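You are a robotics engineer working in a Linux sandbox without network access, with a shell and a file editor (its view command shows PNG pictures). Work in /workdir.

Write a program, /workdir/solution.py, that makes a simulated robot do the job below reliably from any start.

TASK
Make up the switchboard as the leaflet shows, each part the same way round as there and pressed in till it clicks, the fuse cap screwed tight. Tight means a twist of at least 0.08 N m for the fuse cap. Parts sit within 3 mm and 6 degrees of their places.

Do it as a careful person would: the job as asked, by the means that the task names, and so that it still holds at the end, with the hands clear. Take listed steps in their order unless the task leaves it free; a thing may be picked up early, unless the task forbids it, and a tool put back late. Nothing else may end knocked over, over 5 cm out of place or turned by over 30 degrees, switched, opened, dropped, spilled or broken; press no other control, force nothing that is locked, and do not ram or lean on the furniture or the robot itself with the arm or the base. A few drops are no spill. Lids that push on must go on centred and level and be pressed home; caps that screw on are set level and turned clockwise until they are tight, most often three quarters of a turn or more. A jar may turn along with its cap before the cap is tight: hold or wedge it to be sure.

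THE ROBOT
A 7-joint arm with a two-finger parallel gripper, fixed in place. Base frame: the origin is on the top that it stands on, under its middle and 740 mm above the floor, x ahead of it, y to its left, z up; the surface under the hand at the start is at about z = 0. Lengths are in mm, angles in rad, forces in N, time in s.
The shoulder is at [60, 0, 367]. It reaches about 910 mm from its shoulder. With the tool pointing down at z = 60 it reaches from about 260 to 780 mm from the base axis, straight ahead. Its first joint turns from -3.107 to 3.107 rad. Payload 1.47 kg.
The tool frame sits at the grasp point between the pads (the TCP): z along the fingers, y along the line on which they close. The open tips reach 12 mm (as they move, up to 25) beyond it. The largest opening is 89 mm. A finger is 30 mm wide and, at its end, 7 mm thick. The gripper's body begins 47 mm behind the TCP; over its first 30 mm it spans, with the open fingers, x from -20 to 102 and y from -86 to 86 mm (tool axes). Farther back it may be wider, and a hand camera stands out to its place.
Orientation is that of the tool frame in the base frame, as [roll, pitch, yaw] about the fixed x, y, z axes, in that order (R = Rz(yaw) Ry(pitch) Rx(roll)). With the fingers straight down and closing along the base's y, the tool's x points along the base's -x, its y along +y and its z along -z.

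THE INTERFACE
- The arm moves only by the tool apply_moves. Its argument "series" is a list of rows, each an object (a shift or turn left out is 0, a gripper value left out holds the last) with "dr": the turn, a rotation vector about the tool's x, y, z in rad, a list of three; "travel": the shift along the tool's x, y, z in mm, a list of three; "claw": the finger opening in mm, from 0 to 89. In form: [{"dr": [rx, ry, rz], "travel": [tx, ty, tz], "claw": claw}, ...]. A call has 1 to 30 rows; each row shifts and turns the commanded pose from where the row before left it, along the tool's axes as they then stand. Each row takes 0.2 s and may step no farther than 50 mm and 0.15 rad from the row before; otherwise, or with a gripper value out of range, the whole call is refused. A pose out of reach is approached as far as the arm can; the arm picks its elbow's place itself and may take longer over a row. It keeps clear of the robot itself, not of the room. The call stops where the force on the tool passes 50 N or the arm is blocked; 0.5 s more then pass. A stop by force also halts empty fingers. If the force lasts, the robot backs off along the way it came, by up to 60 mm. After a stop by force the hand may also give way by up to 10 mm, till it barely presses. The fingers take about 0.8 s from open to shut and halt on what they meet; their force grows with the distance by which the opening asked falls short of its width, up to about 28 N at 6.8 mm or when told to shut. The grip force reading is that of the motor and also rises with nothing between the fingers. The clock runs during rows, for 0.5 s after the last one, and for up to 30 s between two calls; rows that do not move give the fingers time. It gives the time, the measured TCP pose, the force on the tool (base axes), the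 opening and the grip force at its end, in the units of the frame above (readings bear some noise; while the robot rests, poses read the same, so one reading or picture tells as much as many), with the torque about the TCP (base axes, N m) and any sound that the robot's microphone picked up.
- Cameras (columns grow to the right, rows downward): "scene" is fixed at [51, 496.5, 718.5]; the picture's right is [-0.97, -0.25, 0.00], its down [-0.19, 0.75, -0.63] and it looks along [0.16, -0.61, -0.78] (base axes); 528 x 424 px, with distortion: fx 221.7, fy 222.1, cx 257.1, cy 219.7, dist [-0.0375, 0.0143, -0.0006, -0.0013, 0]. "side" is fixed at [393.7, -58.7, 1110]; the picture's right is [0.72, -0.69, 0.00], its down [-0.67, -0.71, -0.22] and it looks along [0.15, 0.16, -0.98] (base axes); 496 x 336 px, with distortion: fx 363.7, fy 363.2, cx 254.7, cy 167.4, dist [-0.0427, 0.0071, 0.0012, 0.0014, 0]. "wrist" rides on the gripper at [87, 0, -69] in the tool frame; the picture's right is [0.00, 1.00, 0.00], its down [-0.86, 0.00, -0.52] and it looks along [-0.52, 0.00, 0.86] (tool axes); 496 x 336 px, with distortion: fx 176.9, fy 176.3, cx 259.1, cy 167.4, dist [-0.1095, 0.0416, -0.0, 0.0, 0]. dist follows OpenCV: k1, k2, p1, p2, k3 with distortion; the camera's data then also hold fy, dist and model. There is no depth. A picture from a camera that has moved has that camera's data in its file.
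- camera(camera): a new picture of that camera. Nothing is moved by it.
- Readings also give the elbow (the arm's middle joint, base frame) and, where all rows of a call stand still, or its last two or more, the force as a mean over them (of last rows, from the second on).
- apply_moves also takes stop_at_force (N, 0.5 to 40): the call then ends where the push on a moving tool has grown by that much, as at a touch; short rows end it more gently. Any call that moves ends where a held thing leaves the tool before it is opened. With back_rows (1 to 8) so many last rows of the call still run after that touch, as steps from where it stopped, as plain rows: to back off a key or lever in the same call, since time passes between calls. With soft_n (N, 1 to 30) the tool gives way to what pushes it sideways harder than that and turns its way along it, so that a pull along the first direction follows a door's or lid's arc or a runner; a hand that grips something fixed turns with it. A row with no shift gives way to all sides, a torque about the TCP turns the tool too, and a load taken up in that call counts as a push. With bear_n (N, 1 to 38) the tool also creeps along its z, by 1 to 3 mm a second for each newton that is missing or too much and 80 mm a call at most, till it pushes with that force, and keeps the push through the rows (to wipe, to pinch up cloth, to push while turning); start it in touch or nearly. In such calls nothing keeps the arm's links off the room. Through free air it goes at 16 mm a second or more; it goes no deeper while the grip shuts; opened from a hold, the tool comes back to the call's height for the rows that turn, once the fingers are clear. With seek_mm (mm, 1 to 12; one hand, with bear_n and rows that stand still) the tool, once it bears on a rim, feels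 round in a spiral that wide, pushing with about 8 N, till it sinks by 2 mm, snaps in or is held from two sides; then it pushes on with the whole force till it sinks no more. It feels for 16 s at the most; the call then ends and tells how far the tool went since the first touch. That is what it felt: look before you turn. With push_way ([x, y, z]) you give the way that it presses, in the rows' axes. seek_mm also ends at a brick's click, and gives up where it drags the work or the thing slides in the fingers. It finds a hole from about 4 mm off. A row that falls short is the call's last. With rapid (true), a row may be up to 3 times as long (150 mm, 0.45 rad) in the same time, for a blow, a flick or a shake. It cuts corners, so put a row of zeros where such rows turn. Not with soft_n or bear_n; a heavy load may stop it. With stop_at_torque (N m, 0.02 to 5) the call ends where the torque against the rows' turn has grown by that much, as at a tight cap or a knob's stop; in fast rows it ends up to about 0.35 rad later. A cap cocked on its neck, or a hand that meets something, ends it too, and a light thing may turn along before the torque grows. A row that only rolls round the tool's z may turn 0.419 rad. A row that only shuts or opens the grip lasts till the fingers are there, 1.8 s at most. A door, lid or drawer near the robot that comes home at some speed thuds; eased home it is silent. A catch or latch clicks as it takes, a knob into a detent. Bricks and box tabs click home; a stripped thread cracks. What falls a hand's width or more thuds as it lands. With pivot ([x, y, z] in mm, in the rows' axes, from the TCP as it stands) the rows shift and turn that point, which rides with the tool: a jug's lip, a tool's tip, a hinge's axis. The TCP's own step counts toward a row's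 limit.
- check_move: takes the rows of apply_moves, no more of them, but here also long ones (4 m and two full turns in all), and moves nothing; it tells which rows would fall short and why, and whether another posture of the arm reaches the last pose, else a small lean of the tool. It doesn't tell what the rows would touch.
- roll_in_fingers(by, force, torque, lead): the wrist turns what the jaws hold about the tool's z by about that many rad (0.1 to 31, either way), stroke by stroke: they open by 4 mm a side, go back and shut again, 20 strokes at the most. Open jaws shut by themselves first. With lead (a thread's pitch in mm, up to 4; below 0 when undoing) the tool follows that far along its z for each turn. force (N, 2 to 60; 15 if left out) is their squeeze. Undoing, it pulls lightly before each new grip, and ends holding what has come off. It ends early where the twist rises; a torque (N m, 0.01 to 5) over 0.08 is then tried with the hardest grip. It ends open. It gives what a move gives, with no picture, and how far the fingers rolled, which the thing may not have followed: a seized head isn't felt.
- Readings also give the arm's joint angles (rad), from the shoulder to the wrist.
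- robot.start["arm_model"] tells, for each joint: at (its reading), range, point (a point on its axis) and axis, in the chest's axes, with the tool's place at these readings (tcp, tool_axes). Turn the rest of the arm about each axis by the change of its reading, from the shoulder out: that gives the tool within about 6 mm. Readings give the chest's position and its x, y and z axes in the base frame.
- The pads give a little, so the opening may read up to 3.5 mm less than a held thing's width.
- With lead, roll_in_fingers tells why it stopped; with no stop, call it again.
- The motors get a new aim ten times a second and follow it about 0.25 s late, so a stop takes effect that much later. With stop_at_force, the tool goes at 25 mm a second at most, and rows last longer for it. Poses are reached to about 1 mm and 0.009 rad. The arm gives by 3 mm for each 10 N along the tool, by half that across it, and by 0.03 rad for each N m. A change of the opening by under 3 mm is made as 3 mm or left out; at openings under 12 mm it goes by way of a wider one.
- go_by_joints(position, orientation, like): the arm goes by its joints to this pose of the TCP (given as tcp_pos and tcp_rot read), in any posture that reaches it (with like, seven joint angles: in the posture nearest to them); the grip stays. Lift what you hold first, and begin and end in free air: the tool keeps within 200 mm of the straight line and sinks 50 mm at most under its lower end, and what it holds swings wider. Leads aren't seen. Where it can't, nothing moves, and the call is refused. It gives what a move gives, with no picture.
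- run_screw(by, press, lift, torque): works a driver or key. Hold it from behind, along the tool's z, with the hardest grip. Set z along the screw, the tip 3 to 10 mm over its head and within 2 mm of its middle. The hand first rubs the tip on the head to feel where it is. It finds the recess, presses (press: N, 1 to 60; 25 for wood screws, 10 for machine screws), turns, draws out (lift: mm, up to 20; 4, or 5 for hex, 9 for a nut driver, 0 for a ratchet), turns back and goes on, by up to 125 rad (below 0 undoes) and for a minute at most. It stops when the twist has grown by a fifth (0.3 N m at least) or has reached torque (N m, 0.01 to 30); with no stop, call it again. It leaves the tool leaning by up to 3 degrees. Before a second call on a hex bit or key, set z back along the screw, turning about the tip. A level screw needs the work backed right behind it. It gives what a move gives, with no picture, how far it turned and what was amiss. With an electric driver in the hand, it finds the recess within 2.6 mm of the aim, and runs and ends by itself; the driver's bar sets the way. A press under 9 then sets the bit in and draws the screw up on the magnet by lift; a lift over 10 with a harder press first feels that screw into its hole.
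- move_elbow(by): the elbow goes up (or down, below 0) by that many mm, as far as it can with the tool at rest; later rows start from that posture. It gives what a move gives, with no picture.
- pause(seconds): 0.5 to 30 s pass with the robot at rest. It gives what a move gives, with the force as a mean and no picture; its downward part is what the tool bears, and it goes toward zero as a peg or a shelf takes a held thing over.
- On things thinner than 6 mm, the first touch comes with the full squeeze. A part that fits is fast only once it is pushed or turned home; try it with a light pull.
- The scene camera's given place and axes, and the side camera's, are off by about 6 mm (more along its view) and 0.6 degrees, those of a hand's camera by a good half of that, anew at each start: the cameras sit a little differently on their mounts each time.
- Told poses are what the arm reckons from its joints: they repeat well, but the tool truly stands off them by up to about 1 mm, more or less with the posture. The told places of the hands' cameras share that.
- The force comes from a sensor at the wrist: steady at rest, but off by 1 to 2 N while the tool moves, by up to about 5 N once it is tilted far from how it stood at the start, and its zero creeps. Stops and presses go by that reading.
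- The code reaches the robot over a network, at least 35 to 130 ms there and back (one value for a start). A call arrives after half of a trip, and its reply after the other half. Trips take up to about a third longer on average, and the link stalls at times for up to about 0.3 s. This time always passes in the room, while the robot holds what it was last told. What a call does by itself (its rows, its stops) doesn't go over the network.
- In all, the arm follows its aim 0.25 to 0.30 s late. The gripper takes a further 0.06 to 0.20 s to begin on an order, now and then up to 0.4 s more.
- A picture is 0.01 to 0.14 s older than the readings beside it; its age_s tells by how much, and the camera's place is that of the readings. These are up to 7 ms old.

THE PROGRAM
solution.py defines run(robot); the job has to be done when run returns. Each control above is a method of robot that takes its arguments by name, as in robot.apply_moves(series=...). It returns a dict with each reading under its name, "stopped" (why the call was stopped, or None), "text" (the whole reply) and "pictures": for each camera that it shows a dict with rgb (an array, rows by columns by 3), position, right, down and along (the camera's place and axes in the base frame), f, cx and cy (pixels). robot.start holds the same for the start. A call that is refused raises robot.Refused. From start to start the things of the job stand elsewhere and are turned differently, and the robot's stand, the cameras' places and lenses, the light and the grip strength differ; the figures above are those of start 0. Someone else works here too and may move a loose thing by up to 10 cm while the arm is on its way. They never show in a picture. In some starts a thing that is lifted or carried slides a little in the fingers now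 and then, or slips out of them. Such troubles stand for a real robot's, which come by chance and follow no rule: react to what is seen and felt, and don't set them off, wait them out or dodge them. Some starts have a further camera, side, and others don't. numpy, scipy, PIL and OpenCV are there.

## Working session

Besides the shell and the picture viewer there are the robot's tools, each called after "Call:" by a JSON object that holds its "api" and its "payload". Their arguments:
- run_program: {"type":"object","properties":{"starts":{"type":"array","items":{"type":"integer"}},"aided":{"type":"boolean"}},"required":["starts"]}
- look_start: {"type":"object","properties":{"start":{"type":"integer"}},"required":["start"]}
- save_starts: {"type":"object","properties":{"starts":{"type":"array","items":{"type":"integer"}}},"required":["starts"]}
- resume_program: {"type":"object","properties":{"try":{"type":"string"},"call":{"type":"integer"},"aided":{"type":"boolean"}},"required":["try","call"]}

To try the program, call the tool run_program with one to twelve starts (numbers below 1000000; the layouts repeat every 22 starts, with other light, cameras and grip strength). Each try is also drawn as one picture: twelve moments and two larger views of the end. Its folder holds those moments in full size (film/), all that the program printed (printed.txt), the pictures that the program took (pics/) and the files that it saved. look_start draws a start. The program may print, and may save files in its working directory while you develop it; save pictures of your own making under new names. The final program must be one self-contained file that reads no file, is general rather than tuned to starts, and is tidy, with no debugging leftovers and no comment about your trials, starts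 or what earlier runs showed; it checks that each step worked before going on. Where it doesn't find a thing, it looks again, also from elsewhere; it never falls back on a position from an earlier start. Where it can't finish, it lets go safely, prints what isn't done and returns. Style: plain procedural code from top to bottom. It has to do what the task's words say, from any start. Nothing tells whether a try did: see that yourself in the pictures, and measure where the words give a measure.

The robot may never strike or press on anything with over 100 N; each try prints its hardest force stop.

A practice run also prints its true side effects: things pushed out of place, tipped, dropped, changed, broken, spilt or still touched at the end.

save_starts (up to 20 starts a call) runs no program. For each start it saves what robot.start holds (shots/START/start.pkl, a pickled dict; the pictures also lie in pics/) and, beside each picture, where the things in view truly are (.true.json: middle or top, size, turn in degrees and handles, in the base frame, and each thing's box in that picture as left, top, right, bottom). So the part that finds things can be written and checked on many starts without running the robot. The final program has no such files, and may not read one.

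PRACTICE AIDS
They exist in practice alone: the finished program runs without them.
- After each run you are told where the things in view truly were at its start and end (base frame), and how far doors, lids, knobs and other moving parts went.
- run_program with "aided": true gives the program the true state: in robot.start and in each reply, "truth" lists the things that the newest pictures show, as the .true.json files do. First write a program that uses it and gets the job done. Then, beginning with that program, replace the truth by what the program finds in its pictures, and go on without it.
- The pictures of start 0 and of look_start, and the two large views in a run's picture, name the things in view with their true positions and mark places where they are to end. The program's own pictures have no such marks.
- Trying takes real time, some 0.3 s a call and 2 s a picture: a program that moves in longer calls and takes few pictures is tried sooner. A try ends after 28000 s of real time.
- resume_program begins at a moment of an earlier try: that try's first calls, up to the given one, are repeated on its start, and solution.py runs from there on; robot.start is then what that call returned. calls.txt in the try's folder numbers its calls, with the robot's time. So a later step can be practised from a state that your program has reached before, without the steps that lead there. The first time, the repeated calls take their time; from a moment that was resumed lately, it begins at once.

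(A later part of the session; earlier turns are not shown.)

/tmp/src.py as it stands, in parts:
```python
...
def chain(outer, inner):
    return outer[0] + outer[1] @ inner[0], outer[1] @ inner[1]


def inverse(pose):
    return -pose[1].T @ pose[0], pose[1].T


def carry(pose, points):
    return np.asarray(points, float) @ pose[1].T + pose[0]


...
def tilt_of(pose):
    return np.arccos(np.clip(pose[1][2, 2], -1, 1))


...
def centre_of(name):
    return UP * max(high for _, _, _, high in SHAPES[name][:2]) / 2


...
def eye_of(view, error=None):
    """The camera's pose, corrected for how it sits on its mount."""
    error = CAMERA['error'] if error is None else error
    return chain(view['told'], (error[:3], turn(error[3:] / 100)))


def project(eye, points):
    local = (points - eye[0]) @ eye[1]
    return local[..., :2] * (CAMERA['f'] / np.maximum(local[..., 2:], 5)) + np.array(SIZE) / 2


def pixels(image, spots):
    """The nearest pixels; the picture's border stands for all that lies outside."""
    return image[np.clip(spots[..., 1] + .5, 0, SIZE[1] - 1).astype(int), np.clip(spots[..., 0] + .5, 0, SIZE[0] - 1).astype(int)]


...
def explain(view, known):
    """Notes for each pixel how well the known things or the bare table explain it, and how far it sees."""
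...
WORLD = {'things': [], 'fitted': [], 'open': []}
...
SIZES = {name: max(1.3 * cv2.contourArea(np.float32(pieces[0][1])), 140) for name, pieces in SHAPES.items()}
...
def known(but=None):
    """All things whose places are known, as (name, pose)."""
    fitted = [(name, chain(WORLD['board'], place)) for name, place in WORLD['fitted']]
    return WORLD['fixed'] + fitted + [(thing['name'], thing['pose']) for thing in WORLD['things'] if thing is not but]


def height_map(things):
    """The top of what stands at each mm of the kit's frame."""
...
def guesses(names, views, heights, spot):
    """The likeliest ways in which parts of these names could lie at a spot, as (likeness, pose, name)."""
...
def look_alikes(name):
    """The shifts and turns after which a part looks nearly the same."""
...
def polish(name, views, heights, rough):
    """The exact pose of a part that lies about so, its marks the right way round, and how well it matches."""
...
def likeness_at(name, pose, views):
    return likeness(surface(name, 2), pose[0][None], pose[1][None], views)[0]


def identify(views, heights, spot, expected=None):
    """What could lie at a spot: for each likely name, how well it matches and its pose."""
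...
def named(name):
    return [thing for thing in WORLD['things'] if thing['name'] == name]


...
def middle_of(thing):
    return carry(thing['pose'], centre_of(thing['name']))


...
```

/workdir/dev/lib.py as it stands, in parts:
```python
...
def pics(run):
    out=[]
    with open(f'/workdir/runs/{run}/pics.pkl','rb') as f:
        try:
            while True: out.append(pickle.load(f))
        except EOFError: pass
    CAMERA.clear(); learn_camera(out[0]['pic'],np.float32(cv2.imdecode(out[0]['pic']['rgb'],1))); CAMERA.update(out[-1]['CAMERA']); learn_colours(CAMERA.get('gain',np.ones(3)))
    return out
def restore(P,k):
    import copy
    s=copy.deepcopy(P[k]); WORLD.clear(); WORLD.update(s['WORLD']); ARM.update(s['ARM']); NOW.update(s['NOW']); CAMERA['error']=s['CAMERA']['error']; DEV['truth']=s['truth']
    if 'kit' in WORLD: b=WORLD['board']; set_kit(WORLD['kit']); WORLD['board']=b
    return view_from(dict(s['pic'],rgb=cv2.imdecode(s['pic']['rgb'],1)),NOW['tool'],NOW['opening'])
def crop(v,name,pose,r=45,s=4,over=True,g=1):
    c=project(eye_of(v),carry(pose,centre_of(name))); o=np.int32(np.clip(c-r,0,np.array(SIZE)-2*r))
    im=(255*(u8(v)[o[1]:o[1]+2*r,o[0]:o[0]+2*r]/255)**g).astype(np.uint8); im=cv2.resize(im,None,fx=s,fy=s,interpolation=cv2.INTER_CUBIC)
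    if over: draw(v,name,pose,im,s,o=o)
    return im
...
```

```bash
cd /workdir; for r in runs/03[569]_*; do echo "${r: -3} $(grep -oE 'board [0-9.]+ \[[^]]*\]' $r/log.txt | sed -E 's/board [0-9.]+ \[ *//; s/\]//; s/ +/,/' | tr -d ' ' | tr '\n' ' ' | cut -c1-190)"; done
```

```text
122 0.,0.2 -0.1,0.1 0.1,-0.2 -0.4,0.2 -0.8,0.4 -0.9,1.3 -1.,0.5 -0.1,1.1 -0.1,1.3 -0.1,1.1 -1.4,0.4 -0.5,0.3 -0.7,1.1 -0.4,1.2 -1.3,0.3 -0.6,0.9 -1.5,1. -0.7,1.1 
128 -0.1,0.1 -0.1,0.3 0.3,0.4 -0.2,0.4 -0.1,0.7 0.7,0.3 0.7,0.3 -0.1,0.6 -0.2,0.4 -0.1,1. -1.3,1.1 -0.5,0.4 0.1,0.2 0.1,0.4 0.1,0.9 0.5,0.7 1.4,1.2 0.3,1.5 1.2,1.2 
t90 -0.,-0.3 -0.,-0.3 0.3,-0.4 -0.6,-0.9 -0.6,-0.3 -0.4,-0.6 -0.8,-0.5 -0.1,-0.6 0.3,-0.5 0.3,-0.2 -0.1,-0.1 0.6,0.2 0.3,0.3 0.2,0.2 0.5,0.4 0.7,0.2 1.,0.3 0.3,1. 0.8,0.7 
t91 -0.1,-0.5 -0.1,-0. 0.4,0.4 0.,-0.3 0.1,-0.2 0.2,-0.1 0.6,0. 0.3,-0. 1.2,-0.4 0.3,-0.7 0.4,-0.9 -0.3,-0.4 0.2,-0. -0.,-0.1 0.1,0.2 0.6,0.5 0.9,0.2 0.4,0.6 0.8,-0.4 
t92 -0.2,-0.1 -0.2,0.4 0.4,0.4 0.1,0.1 -0.1,0. 0.,0.1 0.5,0.1 0.4,0.3 0.2,0.3 0.1,0.1 0.1,0.5 0.3,0.7 0.3,1. 0.2,-0. 0.1,0.3 0.9,0.1 0.9,0.2 0.3,0.8 0.7,0.6 
t93 -0.,-0.3 0.,-0. 0.2,0.1 -0.5,-0.7 -0.,-0.2 -0.,0.1 0.5,-0.1 0.8,0.9 0.3,-0.2 0.2,0.6 0.2,0.7 0.1,0.4 0.,0.1 0.,-0.2 1.,-0. 1.1,0.1 1.,-0.4 0.5,0.3 0.8,-0. 
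t94 -0.,-0.5 -0.,-0.3 0.5,-0.3 -0.,-0.5 0.2,-0.4 -0.,-0.4 0.7,-0.8 0.6,0.1 0.8,0.1 1.3,0.1 -0.6,0.9 0.4,0.5 0.6,0.9 0.4,0.8 0.5,0.7 1.1,-0.5 0.9,-0.5 0.5,-0.4 1.,-0.3 
t95 -0.,-0.3 -0.,0. 0.4,0.2 0.,-0.5 -0.2,0.3 0.4,0.1 0.5,0.4 0.,0.4 0.3,0.6 0.5,0.6 0.5,-0. 0.4,0.4 0.5,0.5 0.5,0.5 1.,0.2 1.3,0.5 1.6,0.6 -0.2,1.4 1.1,0.7 
t96 -0.,-0.3 -0.,-0.1 0.3,0.3 0.1,-0. 0.2,0.3 0.9,-0.1 0.9,-0.2 0.2,-0. 1.3,0.1 0.8,0.4 0.5,0.3 0.4,0.5 0.6,0.4 0.6,0.3 1.3,0.5 1.1,-0.3 1.4,-0.2 0.6,-0. 1.,-0.1 
t97 -0.,-0.2 -0.,-0.6 0.2,-0.6 -0.4,-1. -0.5,-0.7 -0.4,-0.7 -0.1,0.2 0.,-0.4 -0.1,-0.4 0.2,-0. -0.,-0.3 0.3,-0.1 0.3,0.3 0.3,0.2 1.5,0.5 0.6,0.4 0.8,0.1 0.2,0.5 1.2,0.1 
t98 -0.,-0.3 -0.,0.4 0.6,0.6 -0.3,-0.2 -0.2,0. -0.3,0.2 -0.3,0. 0.3,0.1 0.1,0.1 1.1,0.3 0.6,-0.3 0.4,-0.1 0.2,0.6 0.1,0.8 -0.4,0.9 0.4,0.5 0.9,0.4 0.4,0.8 0.9,0.2 
t99 -0.,-0.3 -0.,-0.1 0.3,0.3 0.1,-0.3 0.1,-0.3 -0.,0. 1.,0.4 0.6,0.2 0.5,0. 0.7,0.4 -0.2,-0.1 0.1,0.3 -0.1,0.5 -0.1,-0.2 0.7,0.1 0.3,-0.4 1.1,-0.4 0.6,-0.2 1.,0. 
123 -0.,-0.1 0.,-0.6 0.4,-0.5 -0.5,-0.9 -0.1,-0.7 0.,-0.6 -0.6,-0.8 0.4,-0.8 0.,-0.8 0.1,-0.5 -0.1,-0.2 0.2,0.6 0.4,1. 0.3,0.6 0.6,0.9 0.8,0.6 0.5,0.4 0.1,0.7 1.1,-0.2 
124 -0.3,-0.2 -0.3,-0.7 0.3,-0.5 -0.2,-0.4 0.1,0.1 0.2,0.5 0.1,0.4 0.2,0. 0.3,-0. -0.1,0.1 0.2,0.1 -0.1,0.5 0.,0.5 -0.1,0.5 1.1,0.5 0.9,0.6 1.,0.9 0.4,1.2 1.3,0.7 
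125 -0.1,-0.2 -0.1,-0.5 0.3,-0.2 -0.3,-0. -0.1,-0.2 0.5,-0.5 0.2,-0.1 0.1,-0. -0.3,-0.2 0.,-0. -0.,0.1 -0.3,0.5 -0.4,0.7 -0.4,0.6 -0.6,0.7 0.8,-0.3 1.,-0.5 0.3,-0.4 0.6,-0.7 
126 -0.1,-0.2 -0.1,-0. 0.1,-0. -0.1,-0.3 -0.1,-0.4 0.3,-0.6 0.3,0. 0.4,0.2 0.1,0.4 0.,0.3 -0.2,-0.3 0.2,0.3 0.4,0.3 0.3,0.5 1.2,0.7 0.7,0.1 1.5,0.3 0.5,0.5 1.2,0.2 
127 -0.2,-0.2 -0.1,0.3 0.5,0.2 -0.4,-0.2 -0.1,-0. 0.,0.1 0.5,0.2 0.6,0.6 0.2,0.7 0.5,-0.2 0.6,0.1 0.4,-0.1 0.6,0. 0.6,0.1 1.1,0.4 0.7,-0. 1.1,0.1 0.4,0.6 1.2,0.7 
129 -0.,-0.2 -0.,0.2 0.1,-0. -0.,-0.1 0.1,0.1 0.1,-0.4 -0.3,-0. -0.1,0.4 0.2,-0.4 0.5,0.2 0.5,-0.3 0.4,0.2 0.4,0.3 0.4,-0.2 1.1,-0.2 0.9,-0.3 1.6,-0.1 0.7,0.4 1.3,0.1 
130 0.,0.1 0.,0.3 -0.3,0.2 0.4,1.5 -0.3,2.2 0.6,1.6 0.3,1.8 0.,1.3 -0.2,1.8 0.,1.4 -0.1,1.4 -0.1,2. -0.,1.9 0.1,1.5 0.3,1.7 -0.,1.5 0.,2. -0.1,2. 0.4,1.5 0.1,2. -0.1,1.8 0.4,1.8 
131 0.2,-0. 0.2,0.2 0.7,0.2 0.,0.3 0.7,0.3 0.8,0.8 0.1,0.9 0.2,1.1 0.1,0.5 0.3,0.6 0.7,0.5 0.,0.6 0.3,-0.3 0.6,-0.1 1.1,0.1 1.2,0. 1.4,0.6 0.6,0.7 1.2,1.1 
132 -0.,-0.2 -0.,0.2 0.3,0.2 0.2,0.3 0.7,0.5 0.9,-0.2 0.4,0.4 0.1,-0.1 -0.1,0.5 -0.5,0.5 -0.2,0.5 0.,0.3 -0.,0.2 0.,-0.5 -0.2,0.4 0.5,0.6 1.6,0.9 0.7,1.4 1.,1.1 
133 -0.1,-0.2 -0.1,-0. 0.5,0.3 0.4,0.1 0.3,-0.1 0.3,0. -0.4,-0. 0.7,0. 1.1,0.2 0.8,0.4 0.8,-0. 0.9,0.8 0.5,0.9 0.5,0.2 1.,0.5 0.5,0.4 1.3,0.2 0.6,0.5 1.2,0.2 
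135 0.1,-0.4 0.1,-0.2 0.1,-0. -0.,-0.3 0.2,-0.1 0.3,-0.1 0.4,-0. 0.2,-0.2 0.2,0.1 0.2,0.3 0.3,0.2 -0.,-0. 0.5,-0.4 0.5,-0.6 0.7,-0.1 0.2,0.3 1.,0.7 0.2,0.7 0.9,0.1 
144 -0.,0.4 0.1,0.6 0.1,0.2 -0.8,1. -0.4,1.2 -0.6,1.5 -0.5,1.5 -0.5,1.5 -0.5,1.6 -0.8,1.2 -0.8,1.6 -0.4,1.4 -0.7,0.1 -1.,0.3 -0.6,0.9 -0.8,1.2 -0.6,1.5 -0.7,1.7 -0.8,1.9 -1.,1.7 -1.,1.7 -1.1,1.4
136 -0.1,0.1 -0.1,0.2 0.5,0.7 -0.2,0.2 -0.,0.4 0.1,0.4 -0.3,0.5 0.1,0.1 0.2,-0.3 0.6,-0.1 0.3,0.1 0.4,0.4 0.5,0.4 0.3,0.3 1.1,0.6 1.1,0.4 0.9,0.8 0.5,1.2 0.7,0.4 
137 0.1,-0.3 0.1,0.1 0.4,0.1 0.5,0.4 0.5,0. 0.6,0.3 0.6,0.4 0.2,0.6 0.6,0.2 0.2,0.3 0.3,0.5 0.4,0.5 0.4,0.7 0.4,0.7 0.5,0.7 1.2,0.6 1.3,0.7 0.7,1.2 1.2,0.8 
138 0.,0. 0.,0. 0.5,-0.1 -0.4,-0.1 -0.4,-0.1 -0.2,0. -0.6,0.3 -0.3,0.4 -0.7,0.3 0.5,0.8 -1.4,1.2 -0.2,0.5 0.,0.9 0.,0.7 1.,1. 0.8,0.6 0.8,0.1 -0.1,0.6 0.5,-0. 
139 -0.3,-0.2 -0.3,0. 0.5,0.2 0.2,-0.1 -0.1,0.3 -0.1,-0. -0.2,-0. 0.4,0.1 1.2,0.4 2.2,0.1 1.8,0.6 2.7,0.8 2.6,1.1 2.6,0.3 2.8,0.5 1.2,0.6 1.3,0.8 0.5,0.7 1.,0.3 
140 -0.1,-0.2 -0.1,-0.6 0.5,0.5 -0.1,0. -0.3,0.1 -0.1,0.1 0.9,0.7 0.4,0.3 0.5,0.5 0.5,0.5 0.4,0.3 0.3,0. 0.,-0. -0.1,-0.2 1.2,0.1 0.9,-0.3 1.1,-0.4 0.6,-0.1 0.9,0. 
141 -0.,-0.1 -0.,-0.6 0.4,-0.5 -0.,-0.7 -0.2,-0.4 -0.3,-0.5 1.1,0.6 0.1,-0.5 -0.2,-0.8 -0.,-0.7 -0.1,-0.1 -0.5,0.4 -0.3,0.7 -0.4,0.1 0.4,0.6 0.6,-0. 0.4,0. 0.2,0.5 0.,-0. 
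142 0.4,0.5 0.4,0.4 0.6,-0.2 1.1,0.1 1.5,0.4 1.6,0.9 0.7,1. 0.2,1.2 -0.3,1.1 0.2,1.4 0.1,0.2 0.4,-0.2 0.8,-1. 0.8,-0.7 2.,-0.3 1.3,-0.2 2.3,-0.4 1.2,0.9 2.3,1.5 
143 0.1,-0.1 0.1,0.2 0.2,-0.3 0.1,-0.8 -0.2,-0.7 -0.1,-0.3 -0.3,0.2 -0.1,-0.5 -0.1,-0.4 -0.1,-0.6 -1.2,0.2 -0.2,0.1 -0.3,0.1 -0.3,-0.3 1.,-0. 1.,-0.2 0.9,-0.1 0.6,0.2 0.9,0. 
145 0.,-0.5 0.,-0.5 0.3,-0.3 0.3,-0.7 0.3,-0.9 0.4,-0.5 0.4,-0.1 -0.4,0.2 0.3,-0.1 0.4,-0.1 0.5,-0.4 0.5,-0.4 0.2,0.2 0.1,0. 0.7,0.6 0.8,-0.2 1.4,-0. 0.3,0.2 1.1,0.1 
146 -0.1,-0.2 -0.1,-0.7 0.4,-0.1 0.2,-0.2 0.1,-0.2 0.2,-0.2 0.5,-0.1 0.4,0.2 1.1,0.4 0.1,-0.6 -0.1,-0.4 0.4,-0.3 0.3,0.1 0.1,-0.1 0.8,0.6 0.9,0.5 0.7,0.4 0.3,0.5 0.7,0.2 
147 -0.2,-0.8 -0.2,-0.1 0.4,0.3 -0.2,-0.6 0.2,-0.6 0.7,-0.2 0.4,-0.4 0.6,-0.1 0.5,0. 0.3,-0.2 0.4,-0.1 0.8,0.5 0.9,0.7 0.8,0.3 1.6,0.5 1.1,0.4 0.9,-0.1 0.4,0.2 1.2,-0.2 
148 -0.5,-0.4 -0.5,-0.2 0.2,-0.2 -0.1,-0.6 -0.3,-0.6 -0.4,-0.4 -0.6,0.1 -0.,0.2 -0.2,0.1 0.6,-0. 0.4,-0.3 0.9,0.9 2.,0.6 2.,0.5 2.1,0.6 0.9,0.1 1.2,0.3 0.6,0.8 1.1,-0.5 
```

```bash
cd /workdir; cat dev/p4_find.py
```

```text
# ---------------------------------------------------------------- finding the kit and its parts

WORLD = {'things': [], 'fitted': [], 'open': []}
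FLOOR = (-640, -400, 640, 330)
RESTS = [turn(v) for v in ((0, 0, 0), (0, np.pi / 2, 0), (0, -np.pi / 2, 0), (np.pi / 2, 0, 0), (-np.pi / 2, 0, 0), (0, np.pi, 0))]
SIZES = {name: max(1.3 * cv2.contourArea(np.float32(pieces[0][1])), 140) for name, pieces in SHAPES.items()}
# How far a part that does not lie on flat ground may have shifted and turned since it was last seen.
IN_HOLE, WEDGED = (2, 2, .01, .3, .3, .01), (2, 2, .5, .5, .5, .5)
HOMES = {'grid': placed(-255, 127, 19), 'face plate': placed(255, 127, 24)}


def spins(angles):
    return Rotation.from_rotvec(np.outer(angles, UP)).as_matrix()


def find_kit(view):
    """The kit's likeliest pose in a wide view, with how well it matches."""
    view.update(code=colour_codes(view), range=view['free'] * 1500.)
    view['usual'] = CAMERA['suits'].max(0)[view['code']] - 1.2
    patches = [('cream', 0, 0, 57, 100, 60), ('grey', -255, 127, 32, 100, 8), ('gold', 255, 127, 32, 100, 8),
               *[(stuff, x, y, 32, 100, 4) for stuff, x in (('grey', -255), ('gold', 255)) for y in (62, 192)],
               ('mat', 0, 150, 12, 110, 35), ('mat', -270, -50, 12, 100, 50), ('mat', 270, -50, 12, 100, 50),
               ('wood', 0, -170, 0, 300, 35)]
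    model = np.array([(x + a * (2 * u - 1), y + b * (2 * v - 1), z, 0, 0, 1, 1, STUFF[stuff])
                      for stuff, x, y, z, a, b in patches for u in spread(7, 1) for v in spread(b, 20)], np.float32)

    def score(states):
        return likeness(model, states * (1, 1, 0), spins(states[:, 2]), [view])

    spots = np.mgrid[-300:900:22, -800:800:22, 57:58].reshape(3, -1).T.astype(np.float32)
    index, seen = lookup(view, spots)
    pale = cv2.blur(np.float32(CAMERA['suits'][STUFF['cream'], view['code']] > view['usual']), (11, 11))
    spots = spots[seen & (pale.take(index) > .6) & (np.hypot(spots[:, 0], spots[:, 1]) < 850)]
    states = np.array([(x, y, yaw) for x, y, _ in spots for yaw in np.arange(0, 2 * np.pi, .11)]).reshape(-1, 3)
    if not len(states):
        return 0, None
    scores = np.concatenate([score(batch) for batch in np.array_split(states, 1 + len(states) // 2000)])
    match, state = max((climb(score, states[k], (12, 12, .06), 6) for k in np.argsort(-scores)[:8]), key=lambda found: found[0])
    return match, placed(*state[:2], 0, state[2])


def sharpen_kit(kit, views):
    """Moves the kit's pose till the box, the grid and the plate cover their pixels."""
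    rows = [surface('box', 10)] + [surface(name, 7) + np.r_[home[0], np.zeros(5)] for name, home in HOMES.items()]
    model = np.vstack([part[part[:, 5] > -.5] for part in rows]).astype(np.float32)
    for view in views:
        explain(view, [])
    _, state = climb(lambda states: likeness(model, states * (1, 1, 0), spins(states[:, 2]), views),
                     (*kit[0][:2], yaw_of(kit)), (18, 18, .05), 8, 64)
    return placed(*state[:2], 0, state[2])


def set_kit(kit):
    WORLD['kit'] = WORLD['board'] = kit
    leaflet = chain(kit, (np.array([0., 215, 0]), turn((-np.pi / 6, 0, 0))))
    WORLD['fixed'] = [('box', kit), ('mat', kit), ('stand', placed()), ('leaflet', leaflet)]
    WORLD['bounds'] = [('table', kit), ('walls', kit), ('box margin', kit), ('easel', leaflet)]


def known(but=None):
    """All things whose places are known, as (name, pose)."""
    fitted = [(name, chain(WORLD['board'], place)) for name, place in WORLD['fitted']]
    return WORLD['fixed'] + fitted + [(thing['name'], thing['pose']) for thing in WORLD['things'] if thing is not but]


def height_map(things):
    """The top of what stands at each mm of the kit's frame."""
    heights, slabs = np.zeros((FLOOR[3] - FLOOR[1], FLOOR[2] - FLOOR[0]), np.float32), []
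    for name, pose in things:
        if name not in ('leaflet', 'stand'):
            slabs += [carry(chain(inverse(WORLD['kit']), pose), corners_of(piece)) for piece in SHAPES[name]]
    for corners in sorted(slabs, key=lambda corners: corners[:, 2].max()):
        cv2.fillConvexPoly(heights, cv2.convexHull(np.int32(np.round(corners[:, :2] - FLOOR[:2]))), float(corners[:, 2].max()))
    return heights


def ground_under(heights, points):
    spots = (points[..., :2] - WORLD['kit'][0][:2]) @ WORLD['kit'][1][:2, :2] - FLOOR[:2] + .5
    return heights[spots[..., 1].astype(int).clip(0, heights.shape[0] - 1), spots[..., 0].astype(int).clip(0, heights.shape[1] - 1)]


def resting(name, heights, spots, rotations):
    """The positions at which a part, so turned and with its centre over these spots, touches the ground."""
    hull = np.vstack([surface(name, 7)[:, :3], *[corners_of(piece) for piece in SHAPES[name][:2]]])
    positions = np.c_[spots, np.zeros(len(spots))] - rotations @ centre_of(name)
    points = hull @ rotations.transpose(0, 2, 1) + positions[:, None]
    return positions + np.outer((ground_under(heights, points) - points[..., 2]).max(1), UP)


def best_views(views, point, count):
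    """The views that show a point best, and not all from one side."""
    ring = point + np.array([(0, 0, 10), (18, 0, 0), (-18, 0, 0), (0, 18, 0), (0, -18, 0)], np.float32)
    worth = [lookup(view, ring)[1].mean() ** 2 * (eye_of(view)[0] - point)[2] / np.linalg.norm(eye_of(view)[0] - point) ** 2.5
             for view in views]
    return [views[k] for k in np.argsort(worth)[::-1][:count] if worth[k] > .25 * max(worth)]


def strange_spots(views, heights, margin):
    """Places where something unexplained stands in all the views that show them, largest first."""
    x, y = np.mgrid[-490 - margin:490 + margin:2.5, -240 - margin:212 + margin:2.5]
    points = carry(WORLD['kit'], np.stack([x, y, 0 * x], -1))
    points[..., 2] = ground_under(heights, points) + 7
    points, strange, weight = points.astype(np.float32), 0, 1e-3
    made = np.maximum(*[CAMERA['suits'][k:STUFF['mat']:3].max(0) for k in (0, 2)])
    for view in views:
        index, seen = lookup(view, points)
        sight = eye_of(view)[0] - points
        worth = seen * (250 * sight[..., 2] / (sight ** 2).sum(-1)) ** 3
        strange, weight = strange + worth * (made[view['code']] > view['usual'] + .3).take(index), weight + worth
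    solid = (ndimage.uniform_filter(strange / weight, 3) > .65) & (weight > .15) & in_play(points) & ~on_board(points)
    inner = ndimage.gaussian_filter(ndimage.distance_transform_edt(solid), 1.5)
    spots = []
    while inner.max() > .9 and len(spots) < 40:
        peak = np.unravel_index(inner.argmax(), inner.shape)
        apart_by = np.hypot(x - x[peak], y - y[peak])
        mass = inner ** 2 * (apart_by < 20)
        spots.append(np.tensordot(mass, points, 2) / mass.sum())
        inner[apart_by < 16 + 3 * inner[peak]] = 0
    return spots


def settle(name, views, heights, spot, rotation, play=(4, 4, .2, .2, .2), rounds=6, gap=5):
    """Improves a guess at how a part lies. Returns its likeness and pose."""
    def poses(states):
        rotations = Rotation.from_rotvec(states[:, 2:]).as_matrix() @ rotation
        return resting(name, heights, states[:, :2], rotations), rotations

    def score(states):
        positions, rotations = poses(states)
        return likeness(surface(name, gap), positions, rotations, views) - 15 * (positions + rotations @ centre_of(name))[:, 2]

    _, state = climb(score, (*spot[:2], 0, 0, 0), play, rounds, 80)
    positions, rotations = poses(state[None])
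    return likeness_at(name, (positions[0], rotations[0]), views), (positions[0], rotations[0])


def guesses(names, views, heights, spot):
    """The likeliest ways in which parts of these names could lie at a spot, as (likeness, pose, name)."""
    around = spins(np.arange(16) * np.pi / 8 + RANDOM.random())
    slope = np.cross(ground_under(heights, spot + 36 * around[:, :, 0]).clip(0, 14) @ around[:, :, 0], UP)
    lies = [(np.eye(3), rest) for rest in RESTS]
    if np.linalg.norm(slope) > 14:
        lies += [(turn(slope / np.linalg.norm(slope) * angle), RESTS[0]) for angle in (.4, .8, -.4, -.8)]
    rough, shifts = [], np.tile([(0, 0, 0), (6, 0, 0), (-6, 0, 0), (0, 6, 0), (0, -6, 0)], (16, 1))
    for name, (k, (tip, rest)) in itertools.product(names, enumerate(lies)):
        if name not in ROUND or k not in (2, 3, 4, 5):
            rotations = np.repeat(tip @ around @ rest, 5, 0)
            along = rotations[:, :, 0] * np.tile((0, 9, -9, 18, -18), 16)[:, None]
            spots = (spot + (along if name.endswith('bar') else shifts))[:, :2]
            scores = likeness(surface(name, 7), resting(name, heights, spots, rotations), rotations, views)
            rough.append((scores.max() + (200 if k == 0 else 0), name, spots[scores.argmax()], rotations[scores.argmax()]))
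    rough.sort(key=lambda guess: -guess[0])
    rough = [guess for guess in rough if guess[1] not in ROUND][:6] + [guess for guess in rough if guess[1] in ROUND][:3]
    found = [(*settle(name, views, heights, start, rotation), name) for _, name, start, rotation in rough]
    return sorted(found, key=lambda guess: -guess[0])


def look_alikes(name):
    """The shifts and turns after which a part looks nearly the same."""
    if name.endswith('bar'):
        return [placed(x) for x in (0, -10.5, 10.5)]
    if name in ROUND:
        return [placed(), (2 * centre_of(name), RESTS[5])]
    count = 4 if name in ('fan regulator', 'socket', 'charger') else 2 if name.endswith(('switch', 'push')) else 1
    return [placed(yaw=2 * np.pi * k / count) for k in range(count)]


def marks_shown(name, pose, views):
    """How much darker a part's marks and holes show than the face round them, from 0 to 1; .2 if no view faces them."""
    ratios, cross = [], np.array([(1, 0), (0, 1), (-1, 0), (0, -1)])
    for (_, outline, low, high), view in itertools.product([piece for piece in SHAPES[name] if piece[0] == 'mark'], views):
        half = np.ptp(outline, axis=0) / 2
        points = carry(pose, np.c_[outline.mean(0) + np.vstack([cross * half * .4, cross * (half + 2.2)]), np.full(8, high)])
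        sight = eye_of(view)[0] - points[0]
        if np.sign(low) * sight @ pose[1][:, 2] > .4 * np.linalg.norm(sight) and lookup(view, points)[1].all():
            shades = cv2.remap(view['rgb'], np.float32(project(eye_of(view), points))[None], None, cv2.INTER_LINEAR)[0].mean(1) + 5
            ratios.append(shades[:4].mean() / np.median(shades[4:]))
    return 1 - np.mean(ratios) if ratios else .2


def grounded(name, pose, heights, eye):
    """A pose, slid along the line of sight till the part touches the ground."""
    sight = pose[0] - eye[0]
    for _ in range(4):
        rest = resting(name, heights, carry(pose, centre_of(name))[None, :2], pose[1][None])[0]
        pose = shifted(pose, sight / sight[2] * np.clip(.6 * (rest - pose[0])[2], -3, 3))
    return pose


def levelled(name, rotation):
    """The nearest turn in which a part lies on one of its flats, and how far off that is."""
    sides = [np.r_[-rotation[2, :2], 0] + 1e-9] if name in ROUND else [*np.eye(3)[:2], *-np.eye(3)[:2]]
    taper = .09 if size_of(name)[1] == 45 else 0
    normals = np.array([-UP, UP, *[side / np.linalg.norm(side) - taper * UP for side in sides]]) @ rotation.T
    lowest = normals[normals[:, 2].argmin()]
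    angle, axis = np.arctan2(np.hypot(*lowest[:2]), -lowest[2]), np.cross(UP, lowest)
    return turn(axis * angle / (np.linalg.norm(axis) + 1e-9)) @ rotation, angle


def polish(name, views, heights, rough):
    """The exact pose of a part that lies about so, its marks the right way round, and how well it matches."""
    if name in ROUND and rough[1][2, 2] < 0:
        rough = chain(rough, look_alikes(name)[1])
    fits, even = [], np.ptp(ground_under(heights, carry(rough, corners_in(name) * (1.2, 1.2, 1)))) < 1
    for pose in [chain(rough, change) for change in look_alikes(name)[:1 if name == 'fuse' else 4]]:
        level, off = levelled(name, pose[1])
        if off < .3:
            flat = resting(name, heights, carry(pose, centre_of(name))[None, :2], level[None])[0], level
            fits.append(align(views, name, flat, (3, 3, .2, .01, .01, 3), rounds=9))
        if off > .1:
            fit, share = align(views, name, pose, (3, 3, 1, 2, 2, 3), rounds=12)
            if len(views) == 1:
                fit, share = align(views, name, grounded(name, fit, heights, eye_of(views[0])), (3, 3, .2, 1, 1, 1))
            fits.append((fit, share - (.1 if even else .03)))
    return max(fits, key=lambda fit: fit[1] + .4 * marks_shown(name, fit[0], views))


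def likeness_at(name, pose, views):
    return likeness(surface(name, 2), pose[0][None], pose[1][None], views)[0]


def identify(views, heights, spot, expected=None):
    """What could lie at a spot: for each likely name, how well it matches and its pose."""
    names = sorted(set(WORLD['open']) - {*FRAMES, 'fuse'} | ({expected['name']} if expected else set()))
    found = guesses(names, views, heights, spot) if views and names else []
    fits = [(expected['name'], *polish(expected['name'], views, heights, expected['pose']))] if expected and found else []
    for match, rough, name in found:
        if match > max(.1 * SIZES[name], .7 * found[0][0]) and not any(
                share > .72 and SIZES[other] == SIZES[name] for other, _, share in fits):
            fits.append((name, *polish(name, views, heights, rough)))
    if not fits:
        return {}
    first, pose, _ = max(fits, key=lambda fit: fit[2] + .5 * likeness_at(*fit[:2], views) / max(found[0][0], 1))
    for name in names:
        if name != first and SIZES[name] == SIZES[first] and likeness_at(name, pose, views) > .65 * likeness_at(first, pose, views):
            fits.append((name, *polish(name, views, heights, pose)))
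    matches, options = [likeness_at(name, pose, views) for name, pose, _ in fits], {}
    for (name, pose, share), match in zip(fits, matches):
        quality = share + .3 * min(match / SIZES[name], 1.5) + .5 * match / max(*matches, found[0][0], 1)
        if share > .4 and quality > options.get(name, (1.15,))[0]:
            options[name] = quality, pose
    if expected and fits[0][2] > .35 and apart(fits[0][1], expected['pose'])[0] < 4:
        options.setdefault(expected['name'], (1.15, fits[0][1]))
    return options


def rummage(name, views, last, likely):
    """Tries a missing part in all attitudes round a pose, and enters it if it is there.

    This finds the thin fuse; where the part is likely to be, it also finds one that has tumbled onto the board.
    """
    centre, thin, heights, fits = centre_of(name), name == 'fuse', height_map(known()), []
    if name not in missing() or not views or not (thin or likely and on_board(last[0], 40)):
        return
    play, others = np.array([4, 4, 4, .2, .2, .2]) / (3 if thin else 1), solids(known())
    for view in views:
        explain(view, known())

    def score(middles, rotations):
        return likeness(surface(name, 4 if thin else 6), middles - rotations @ centre, rotations, views)

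    def tried(middle, rotation):
        pose, share = align(views, name, (middle - rotation @ centre, rotation), np.full(6, 3), rounds=12)
        middle, match = carry(pose, centre), likeness_at(name, pose, views) / SIZES[name]
        standing = thin and abs(pose[1][2, 2]) > .97
        plain = in_play(middle) and (match > 1.2 or likely and on_board(middle) != standing)
        room = gap(solids([(name, pose)]), others)
        doubt = min(2 * match, .1 * (room + 15)) if name in ROUND else .1 * (room + 3.5)
        return plain * (share + .4 * marks_shown(name, pose, views) + min(.3 * match, .2) + min(doubt, 0)), share, pose

    for rest in [RESTS[0], *([RESTS[1]] * 6 if thin else RESTS)]:
        tips = RANDOM.normal(size=(12000, 3)) * RANDOM.choice((0, 0, .4), (12000, 1))
        rotations = spins(RANDOM.uniform(0, 7, 12000)) @ Rotation.from_rotvec(tips).as_matrix() @ rest
        middles = RANDOM.normal((*last[0][:2], 72 + size_of(name).min() / 3), (55, 55, 0) if thin else (25, 25, 8), (12000, 3))
        if thin:
            middles[:, 2] = ground_under(heights, middles) + 3 + 13 * abs(rotations[:, 2, 2]) * RANDOM.integers(2, size=12000)
        scores = np.concatenate([score(middles[k:k + 2000], rotations[k:k + 2000]) for k in range(0, 12000, 2000)])
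        for k in np.argsort(-scores)[:5]:
            _, state = climb(lambda states: score(states[:, :3], Rotation.from_rotvec(states[:, 3:]).as_matrix() @ rotations[k]),
                             (*middles[k], 0, 0, 0), play, 8, 80)
            fits.append(tried(state[:3], turn(state[3:]) @ rotations[k]))
    for x, y, z in itertools.product((0, -.45, .45), (0, -.45, .45), (28, 40) if thin else (63, 74, 85)):
        fits.append(tried(np.r_[last[0][:2], z], last[1] @ turn((x, y, 0))))
    fits = sorted(fits, key=lambda fit: fit[0])[-8:]
    for change, k in itertools.product((look_alikes(name) * 16)[:16], range(8)):
        pose, nudge = chain(fits[k][2], change), RANDOM.normal(size=6) * play * .6
        fits[k] = max(fits[k], tried(carry(pose, centre) + nudge[:3], turn(nudge[3:]) @ pose[1]), key=lambda fit: fit[0])
    quality, share, pose = max(fits, key=lambda fit: fit[0])
    log('q %.2f rummage share %.2f like %.2f marks %.2f' % (quality, share, likeness_at(name, pose, views) / SIZES[name], marks_shown(name, pose, views)), carry(inverse(WORLD['kit']), carry(pose, centre)).round(), 't%d' % np.degrees(tilt_of(pose)))  # dev
    DEV['last'] = pose  # dev
    if share > .65 and quality > .8:
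        WORLD['things'].append({'name': name, 'pose': pose, 'options': {name: (1 + share, pose)}, 'play': WEDGED})


def named(name):
    return [thing for thing in WORLD['things'] if thing['name'] == name]


def missing():
    return {name for name in WORLD['open'] if len(named(name)) < WORLD['open'].count(name)}


def on_board(points, margin=0):
    """Whether points lie over the board, once the grid closes it."""
    return (abs(carry(inverse(WORLD['board']), points)[..., :2]) < np.add((113, 75), margin)).all(-1) & (len(WORLD['fitted']) > 2)


def in_play(points):
    """Whether a part could lie at these points: neither behind the leaflet nor in the robot's stand."""
    x, y, _ = np.moveaxis(carry(inverse(WORLD['kit']), points), -1, 0)
    return (y < np.where(abs(x) < 260, 207, 330)) & (np.hypot(points[..., 0], points[..., 1]) > 140)


def assign():
    """Gives each thing the name that suits it, so that no name is used more often than it is wanted."""
    things, names = WORLD['things'], WORLD['open']
    table = np.array([[thing['options'].get(name, (0,))[0] for name in names] for thing in things]).reshape(len(things), len(names))
    WORLD['things'] = []
    for row, column in zip(*optimize.linear_sum_assignment(table, maximize=True)):
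        if table[row, column] > 0:
            thing = things[row]
            if thing.get('name') != names[column]:
                thing.update(name=names[column], pose=thing['options'][names[column]][1])
            WORLD['things'].append(thing)


def add_thing(options):
    """Enters a thing, unless a better match already stands in its place."""
    name = max(options, key=lambda name: options[name][0])
    new = {'name': name, 'pose': options[name][1], 'options': options}
    for thing in WORLD['things']:
        if thing['name'] not in FRAMES and np.linalg.norm(middle_of(thing) - middle_of(new)) < 17:
            if max(quality for quality, _ in thing['options'].values()) < options[name][0]:
                thing.update(new)
            return
    WORLD['things'].append(new)


def middle_of(thing):
    return carry(thing['pose'], centre_of(thing['name']))


def discover(views, margin=0):
    """Enters the parts that the views show and that are not yet known. Returns the spots that stay unexplained."""
    for view in views:
        explain(view, known())
    heights, left = height_map(known()), []
    for spot in strange_spots(views, heights, margin):
        inside = [depth_in(piece, carry(inverse(thing['pose']), [spot]))[0] > -8
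                  for thing in WORLD['things'] if thing['name'] not in FRAMES for piece in SHAPES[thing['name']]]
        if not any(inside):
            options = identify(best_views(views, spot, 3), heights, spot)
            if options:
                add_thing(options)
            else:
                left.append(spot)
    assign()
    return left
```

```bash
cd /workdir/dev; export OMP_NUM_THREADS=1 OPENBLAS_NUM_THREADS=1; cat > c19.py <<'EOF'
from lib import *
from PIL import Image
P=pics('039_start136'); restore(P,124); v=restore(P,123); th=named('fuse cap')[0]; pose=th['pose']; print(carry(inverse(WORLD['kit']),middle_of(th)),th['pose'][1][2])
ims=[]
for k in (9,10,12,13,100,101,105,106,110,111,121,122,123,124):
    v=restore(P,k); ims.append(crop(v,'fuse cap',pose,30,4,False,.7))
Image.fromarray(np.vstack([np.hstack(ims[k:k+7]) for k in (0,7)])).save('/tmp/a.png')
for ks in ((12,13),(105,106),(110,111),(100,101)):
    views=[restore(P,k) for k in ks]
    WORLD['things']=[t for t in WORLD['things'] if t['name']!='fuse cap']
    for v in views: explain(v,known())
    H=height_map(known()); spot=carry(pose,centre_of('fuse cap'))
    g=guesses(['fuse cap'],views,H,spot); print(ks,[(round(float(m)/SIZES['fuse cap'],2),round(np.degrees(tilt_of(p)))) for m,p,_ in g],[round(polish('fuse cap',views,H,p)[1],2) for m,p,_ in g],{k:round(float(v[0]),2) for k,v in identify(views,H,spot).items()})
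EOF
python3 c19.py
```

```text
[ 362.62690375 -157.55923652    9.0740638 ] [ 2.11168475e-06 -3.12817992e-06 -1.00000000e+00]
(12, 13) [(0.71, 138), (0.06, 2)] [np.float32(0.17), np.float32(0.75)] {}
(105, 106) [(0.72, 42), (0.19, 89)] [np.float32(0.15), np.float32(0.29)] {'fuse cap': 1.29}
(110, 111) [(-0.21, 26), (-0.23, 151)] [np.float32(0.35), np.float32(0.4)] {}
(100, 101) [(0.37, 94), (-0.02, 29)] [np.float32(0.25), np.float32(0.17)] {}
```

View /tmp/a.png

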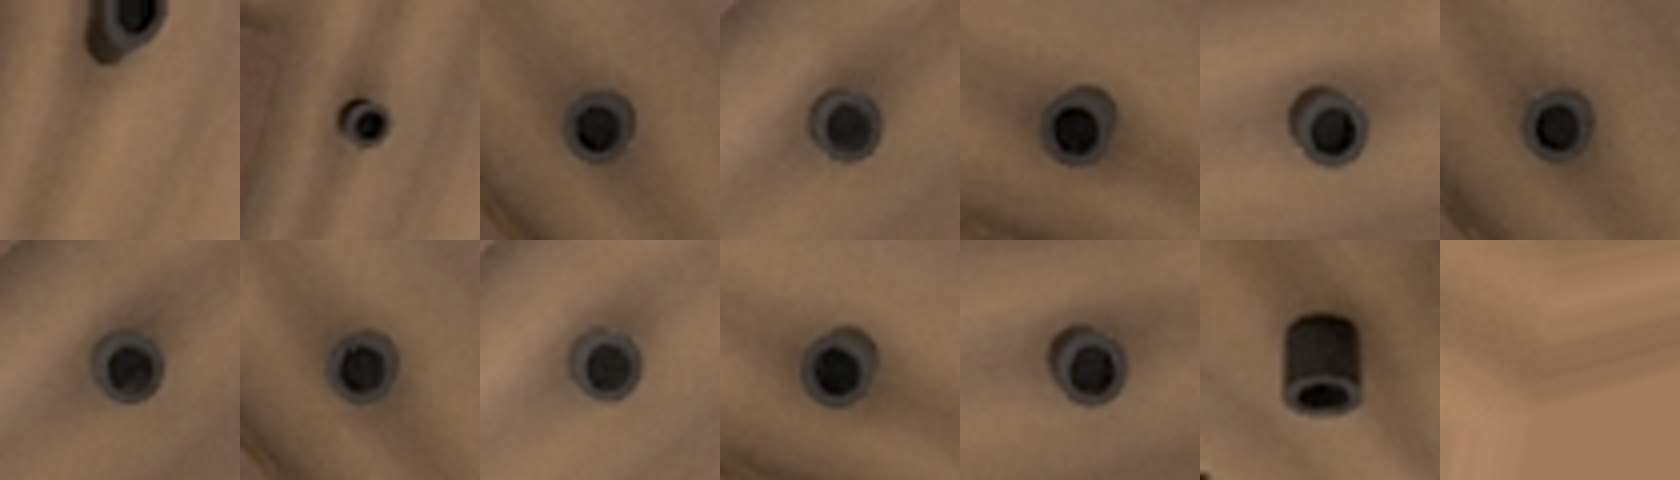

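```bash
cd /workdir/dev; export OMP_NUM_THREADS=1 OPENBLAS_NUM_THREADS=1; sed -n 1,75p p3_colour.py; cat >> c19.py <<'EOF'
    up=chain(pose,look_alikes('fuse cap')[1])
    print('   true',likeness_at('fuse cap',pose,views)/SIZES['fuse cap'],'upright',likeness_at('fuse cap',up,views)/SIZES['fuse cap'],polish('fuse cap',views,H,pose)[1])
    u=project(eye_of(views[0]),carry(pose,[(0,0,0),(7.5,0,0),(-7.5,0,0),(0,7.5,0),(0,-7.5,0),(16,0,18)])); print(pixels(views[0]['rgb'],u).round().astype(int).tolist())
EOF
python3 c19.py
```

```text
# ---------------------------------------------------------------- matching by colour

BINS = 48


def learn_colours(gain):
    """Tabulates how well each pixel colour suits each stuff, for a camera with these gains."""
    axis = (np.arange(BINS, dtype=np.float32) + .5) * 16 / BINS
    cube = np.array(np.meshgrid(axis, axis, axis, indexing='ij')).reshape(3, -1)
    slack, table = (.2 + .016 * cube.mean(0)) ** 2, []
    for name, shades in SHADES:
        grey, squares = shades.mean(1)[:, None], []
        for vividness in (.87, 1, 1.13) if name in ('mat', 'wood') else (.55, .7, .85, 1, 1.12, 1.24):
            line = np.sqrt(np.clip((grey + vividness * (shades - grey)) * gain, 0, 255)).astype(np.float32)
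            for a, b in zip(line, line[1:]):
                off, way = cube - a[:, None], b - a
                share = np.clip(way @ off / (way @ way + 1e-6), 0, 1)
                squares.append(((off - way[:, None] * share) ** 2).sum(0))
        length = np.linalg.norm(np.diff(np.sqrt(shades), axis=0), axis=1).sum()
        table.append(-2.5 * np.log1p(np.min(squares, axis=0) / slack / 3) - .5 * np.log(length + 1))
    CAMERA['suits'], CAMERA['gain'] = np.array(table, np.float32), gain


def colour_codes(view):
    level = (np.sqrt(np.clip(view['rgb'], 0, 255)) * BINS / 16).astype(np.int32)
    return (level[..., 0] * BINS + level[..., 1]) * BINS + level[..., 2]


def explain(view, known):
    """Notes for each pixel how well the known things or the bare table explain it, and how far it sees."""
    suits, code = CAMERA['suits'], colour_codes(view)
    near, faces, stuffs, owners = trace(eye_of(view), known + view['hand'])
    names = np.array([name for name, _ in known + view['hand']] + ['table'])[owners]
    usual = np.maximum(suits[[STUFF['mat'], STUFF['wood']]].max(0), suits[[STUFF['mat'] + 2, STUFF['wood'] + 2]].max(0) - 1)[code]
    for stuff in set(stuffs) - {STUFF[name] + k for name in ('mat', 'wood') for k in range(3)}:
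        there = cv2.dilate(np.uint8(stuffs == stuff)[faces], np.ones((5, 5))) > 0
        shaded = stuff + (stuff == STUFF['cream'] and len(WORLD['fitted']) > 2)
        usual[there] = np.maximum(usual[there], suits[stuff:shaded + 1, code[there]].max(0))
    blind = cv2.dilate(np.uint8(np.isin(names, ('leaflet', 'stand')))[faces], np.ones((7, 7))) > 0
    usual[blind] = suits.max(0)[code[blind]]
    view.update(code=code, usual=usual, range=view['inside'] * (5 + 1 / np.maximum(cv2.dilate(near, np.ones((3, 3))), 1e-4)))


def lookup(view, points):
    """The pixels at which points show, as flat indices, and whether they are in sight."""
    eye = eye_of(view)
    local = (points - eye[0].astype(np.float32)) @ eye[1].astype(np.float32)
    scale = np.float32(CAMERA['f']) / np.maximum(local[..., 2], 5)
    u, v = (np.clip(local[..., k] * scale + (SIZE[k] / 2 + .5), 0, SIZE[k] - 1).astype(np.int32) for k in (0, 1))
    index = v * SIZE[0] + u
    return index, (local[..., 2] > 5) & (local[..., 2] < view['range'].take(index))


def likeness(model, positions, rotations, views):
    """For many poses of a model: by how much it explains the views better than what is known, in mm2."""
    rotations = rotations.transpose(0, 2, 1).astype(np.float32)
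    points, normals = model[:, :3] @ rotations + positions[:, None].astype(np.float32), model[:, 3:6] @ rotations
    rows = (model[:, 7].astype(np.int32) + slant_of(normals[..., 2])) * BINS ** 3
    total = 0
    for view in views:
        sight = eye_of(view)[0].astype(np.float32) - points
        facing = np.einsum('ijk,ijk->ij', sight, normals).clip(0) / np.sqrt(np.einsum('ijk,ijk->ij', sight, sight))
        index, seen = lookup(view, points)
        gain = CAMERA['suits'].take(rows + view['code'].take(index)) - view['usual'].take(index)
        total = total + (gain.clip(-2.5, 2.5) * facing * seen) @ model[:, 6]
    return total / len(views)


def climb(score, state, spread_by, rounds, count=100):
    """Cross-entropy search for the state with the highest score."""
    state, spread_by = np.array(state, float), np.array(spread_by, float)
    for _ in range(rounds):
        tries = state + RANDOM.normal(size=(count, len(state))) * spread_by
        tries[0] = state
[ 362.62690375 -157.55923652    9.0740638 ] [ 2.11168475e-06 -3.12817992e-06 -1.00000000e+00]
(12, 13) [(0.71, 138), (0.06, 2)] [np.float32(0.17), np.float32(0.75)] {}
   true 0.4305062 upright 0.14282347 0.75975525
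[[10, 8, 6], [36, 31, 29], [38, 33, 27], [34, 27, 23], [33, 28, 25], [91, 67, 47]]
(105, 106) [(0.72, 42), (0.19, 89)] [np.float32(0.15), np.float32(0.29)] {'fuse cap': 1.29}
   true 0.30403808 upright 0.052420855 0.69244766
[[11, 8, 7], [40, 36, 31], [28, 26, 23], [34, 29, 26], [33, 29, 26], [90, 65, 46]]
(110, 111) [(-0.21, 26), (-0.23, 151)] [np.float32(0.35), np.float32(0.4)] {}
   true 0.38884717 upright 0.07433299 0.74303734
[[10, 9, 8], [37, 33, 29], [40, 34, 29], [36, 31, 27], [38, 34, 29], [94, 67, 45]]
(100, 101) [(0.37, 94), (-0.02, 29)] [np.float32(0.25), np.float32(0.17)] {}
   true 0.34351495 upright 0.15090704 0.7353562
[[7, 6, 6], [36, 32, 29], [33, 28, 26], [32, 26, 23], [27, 24, 22], [97, 70, 47]]
```

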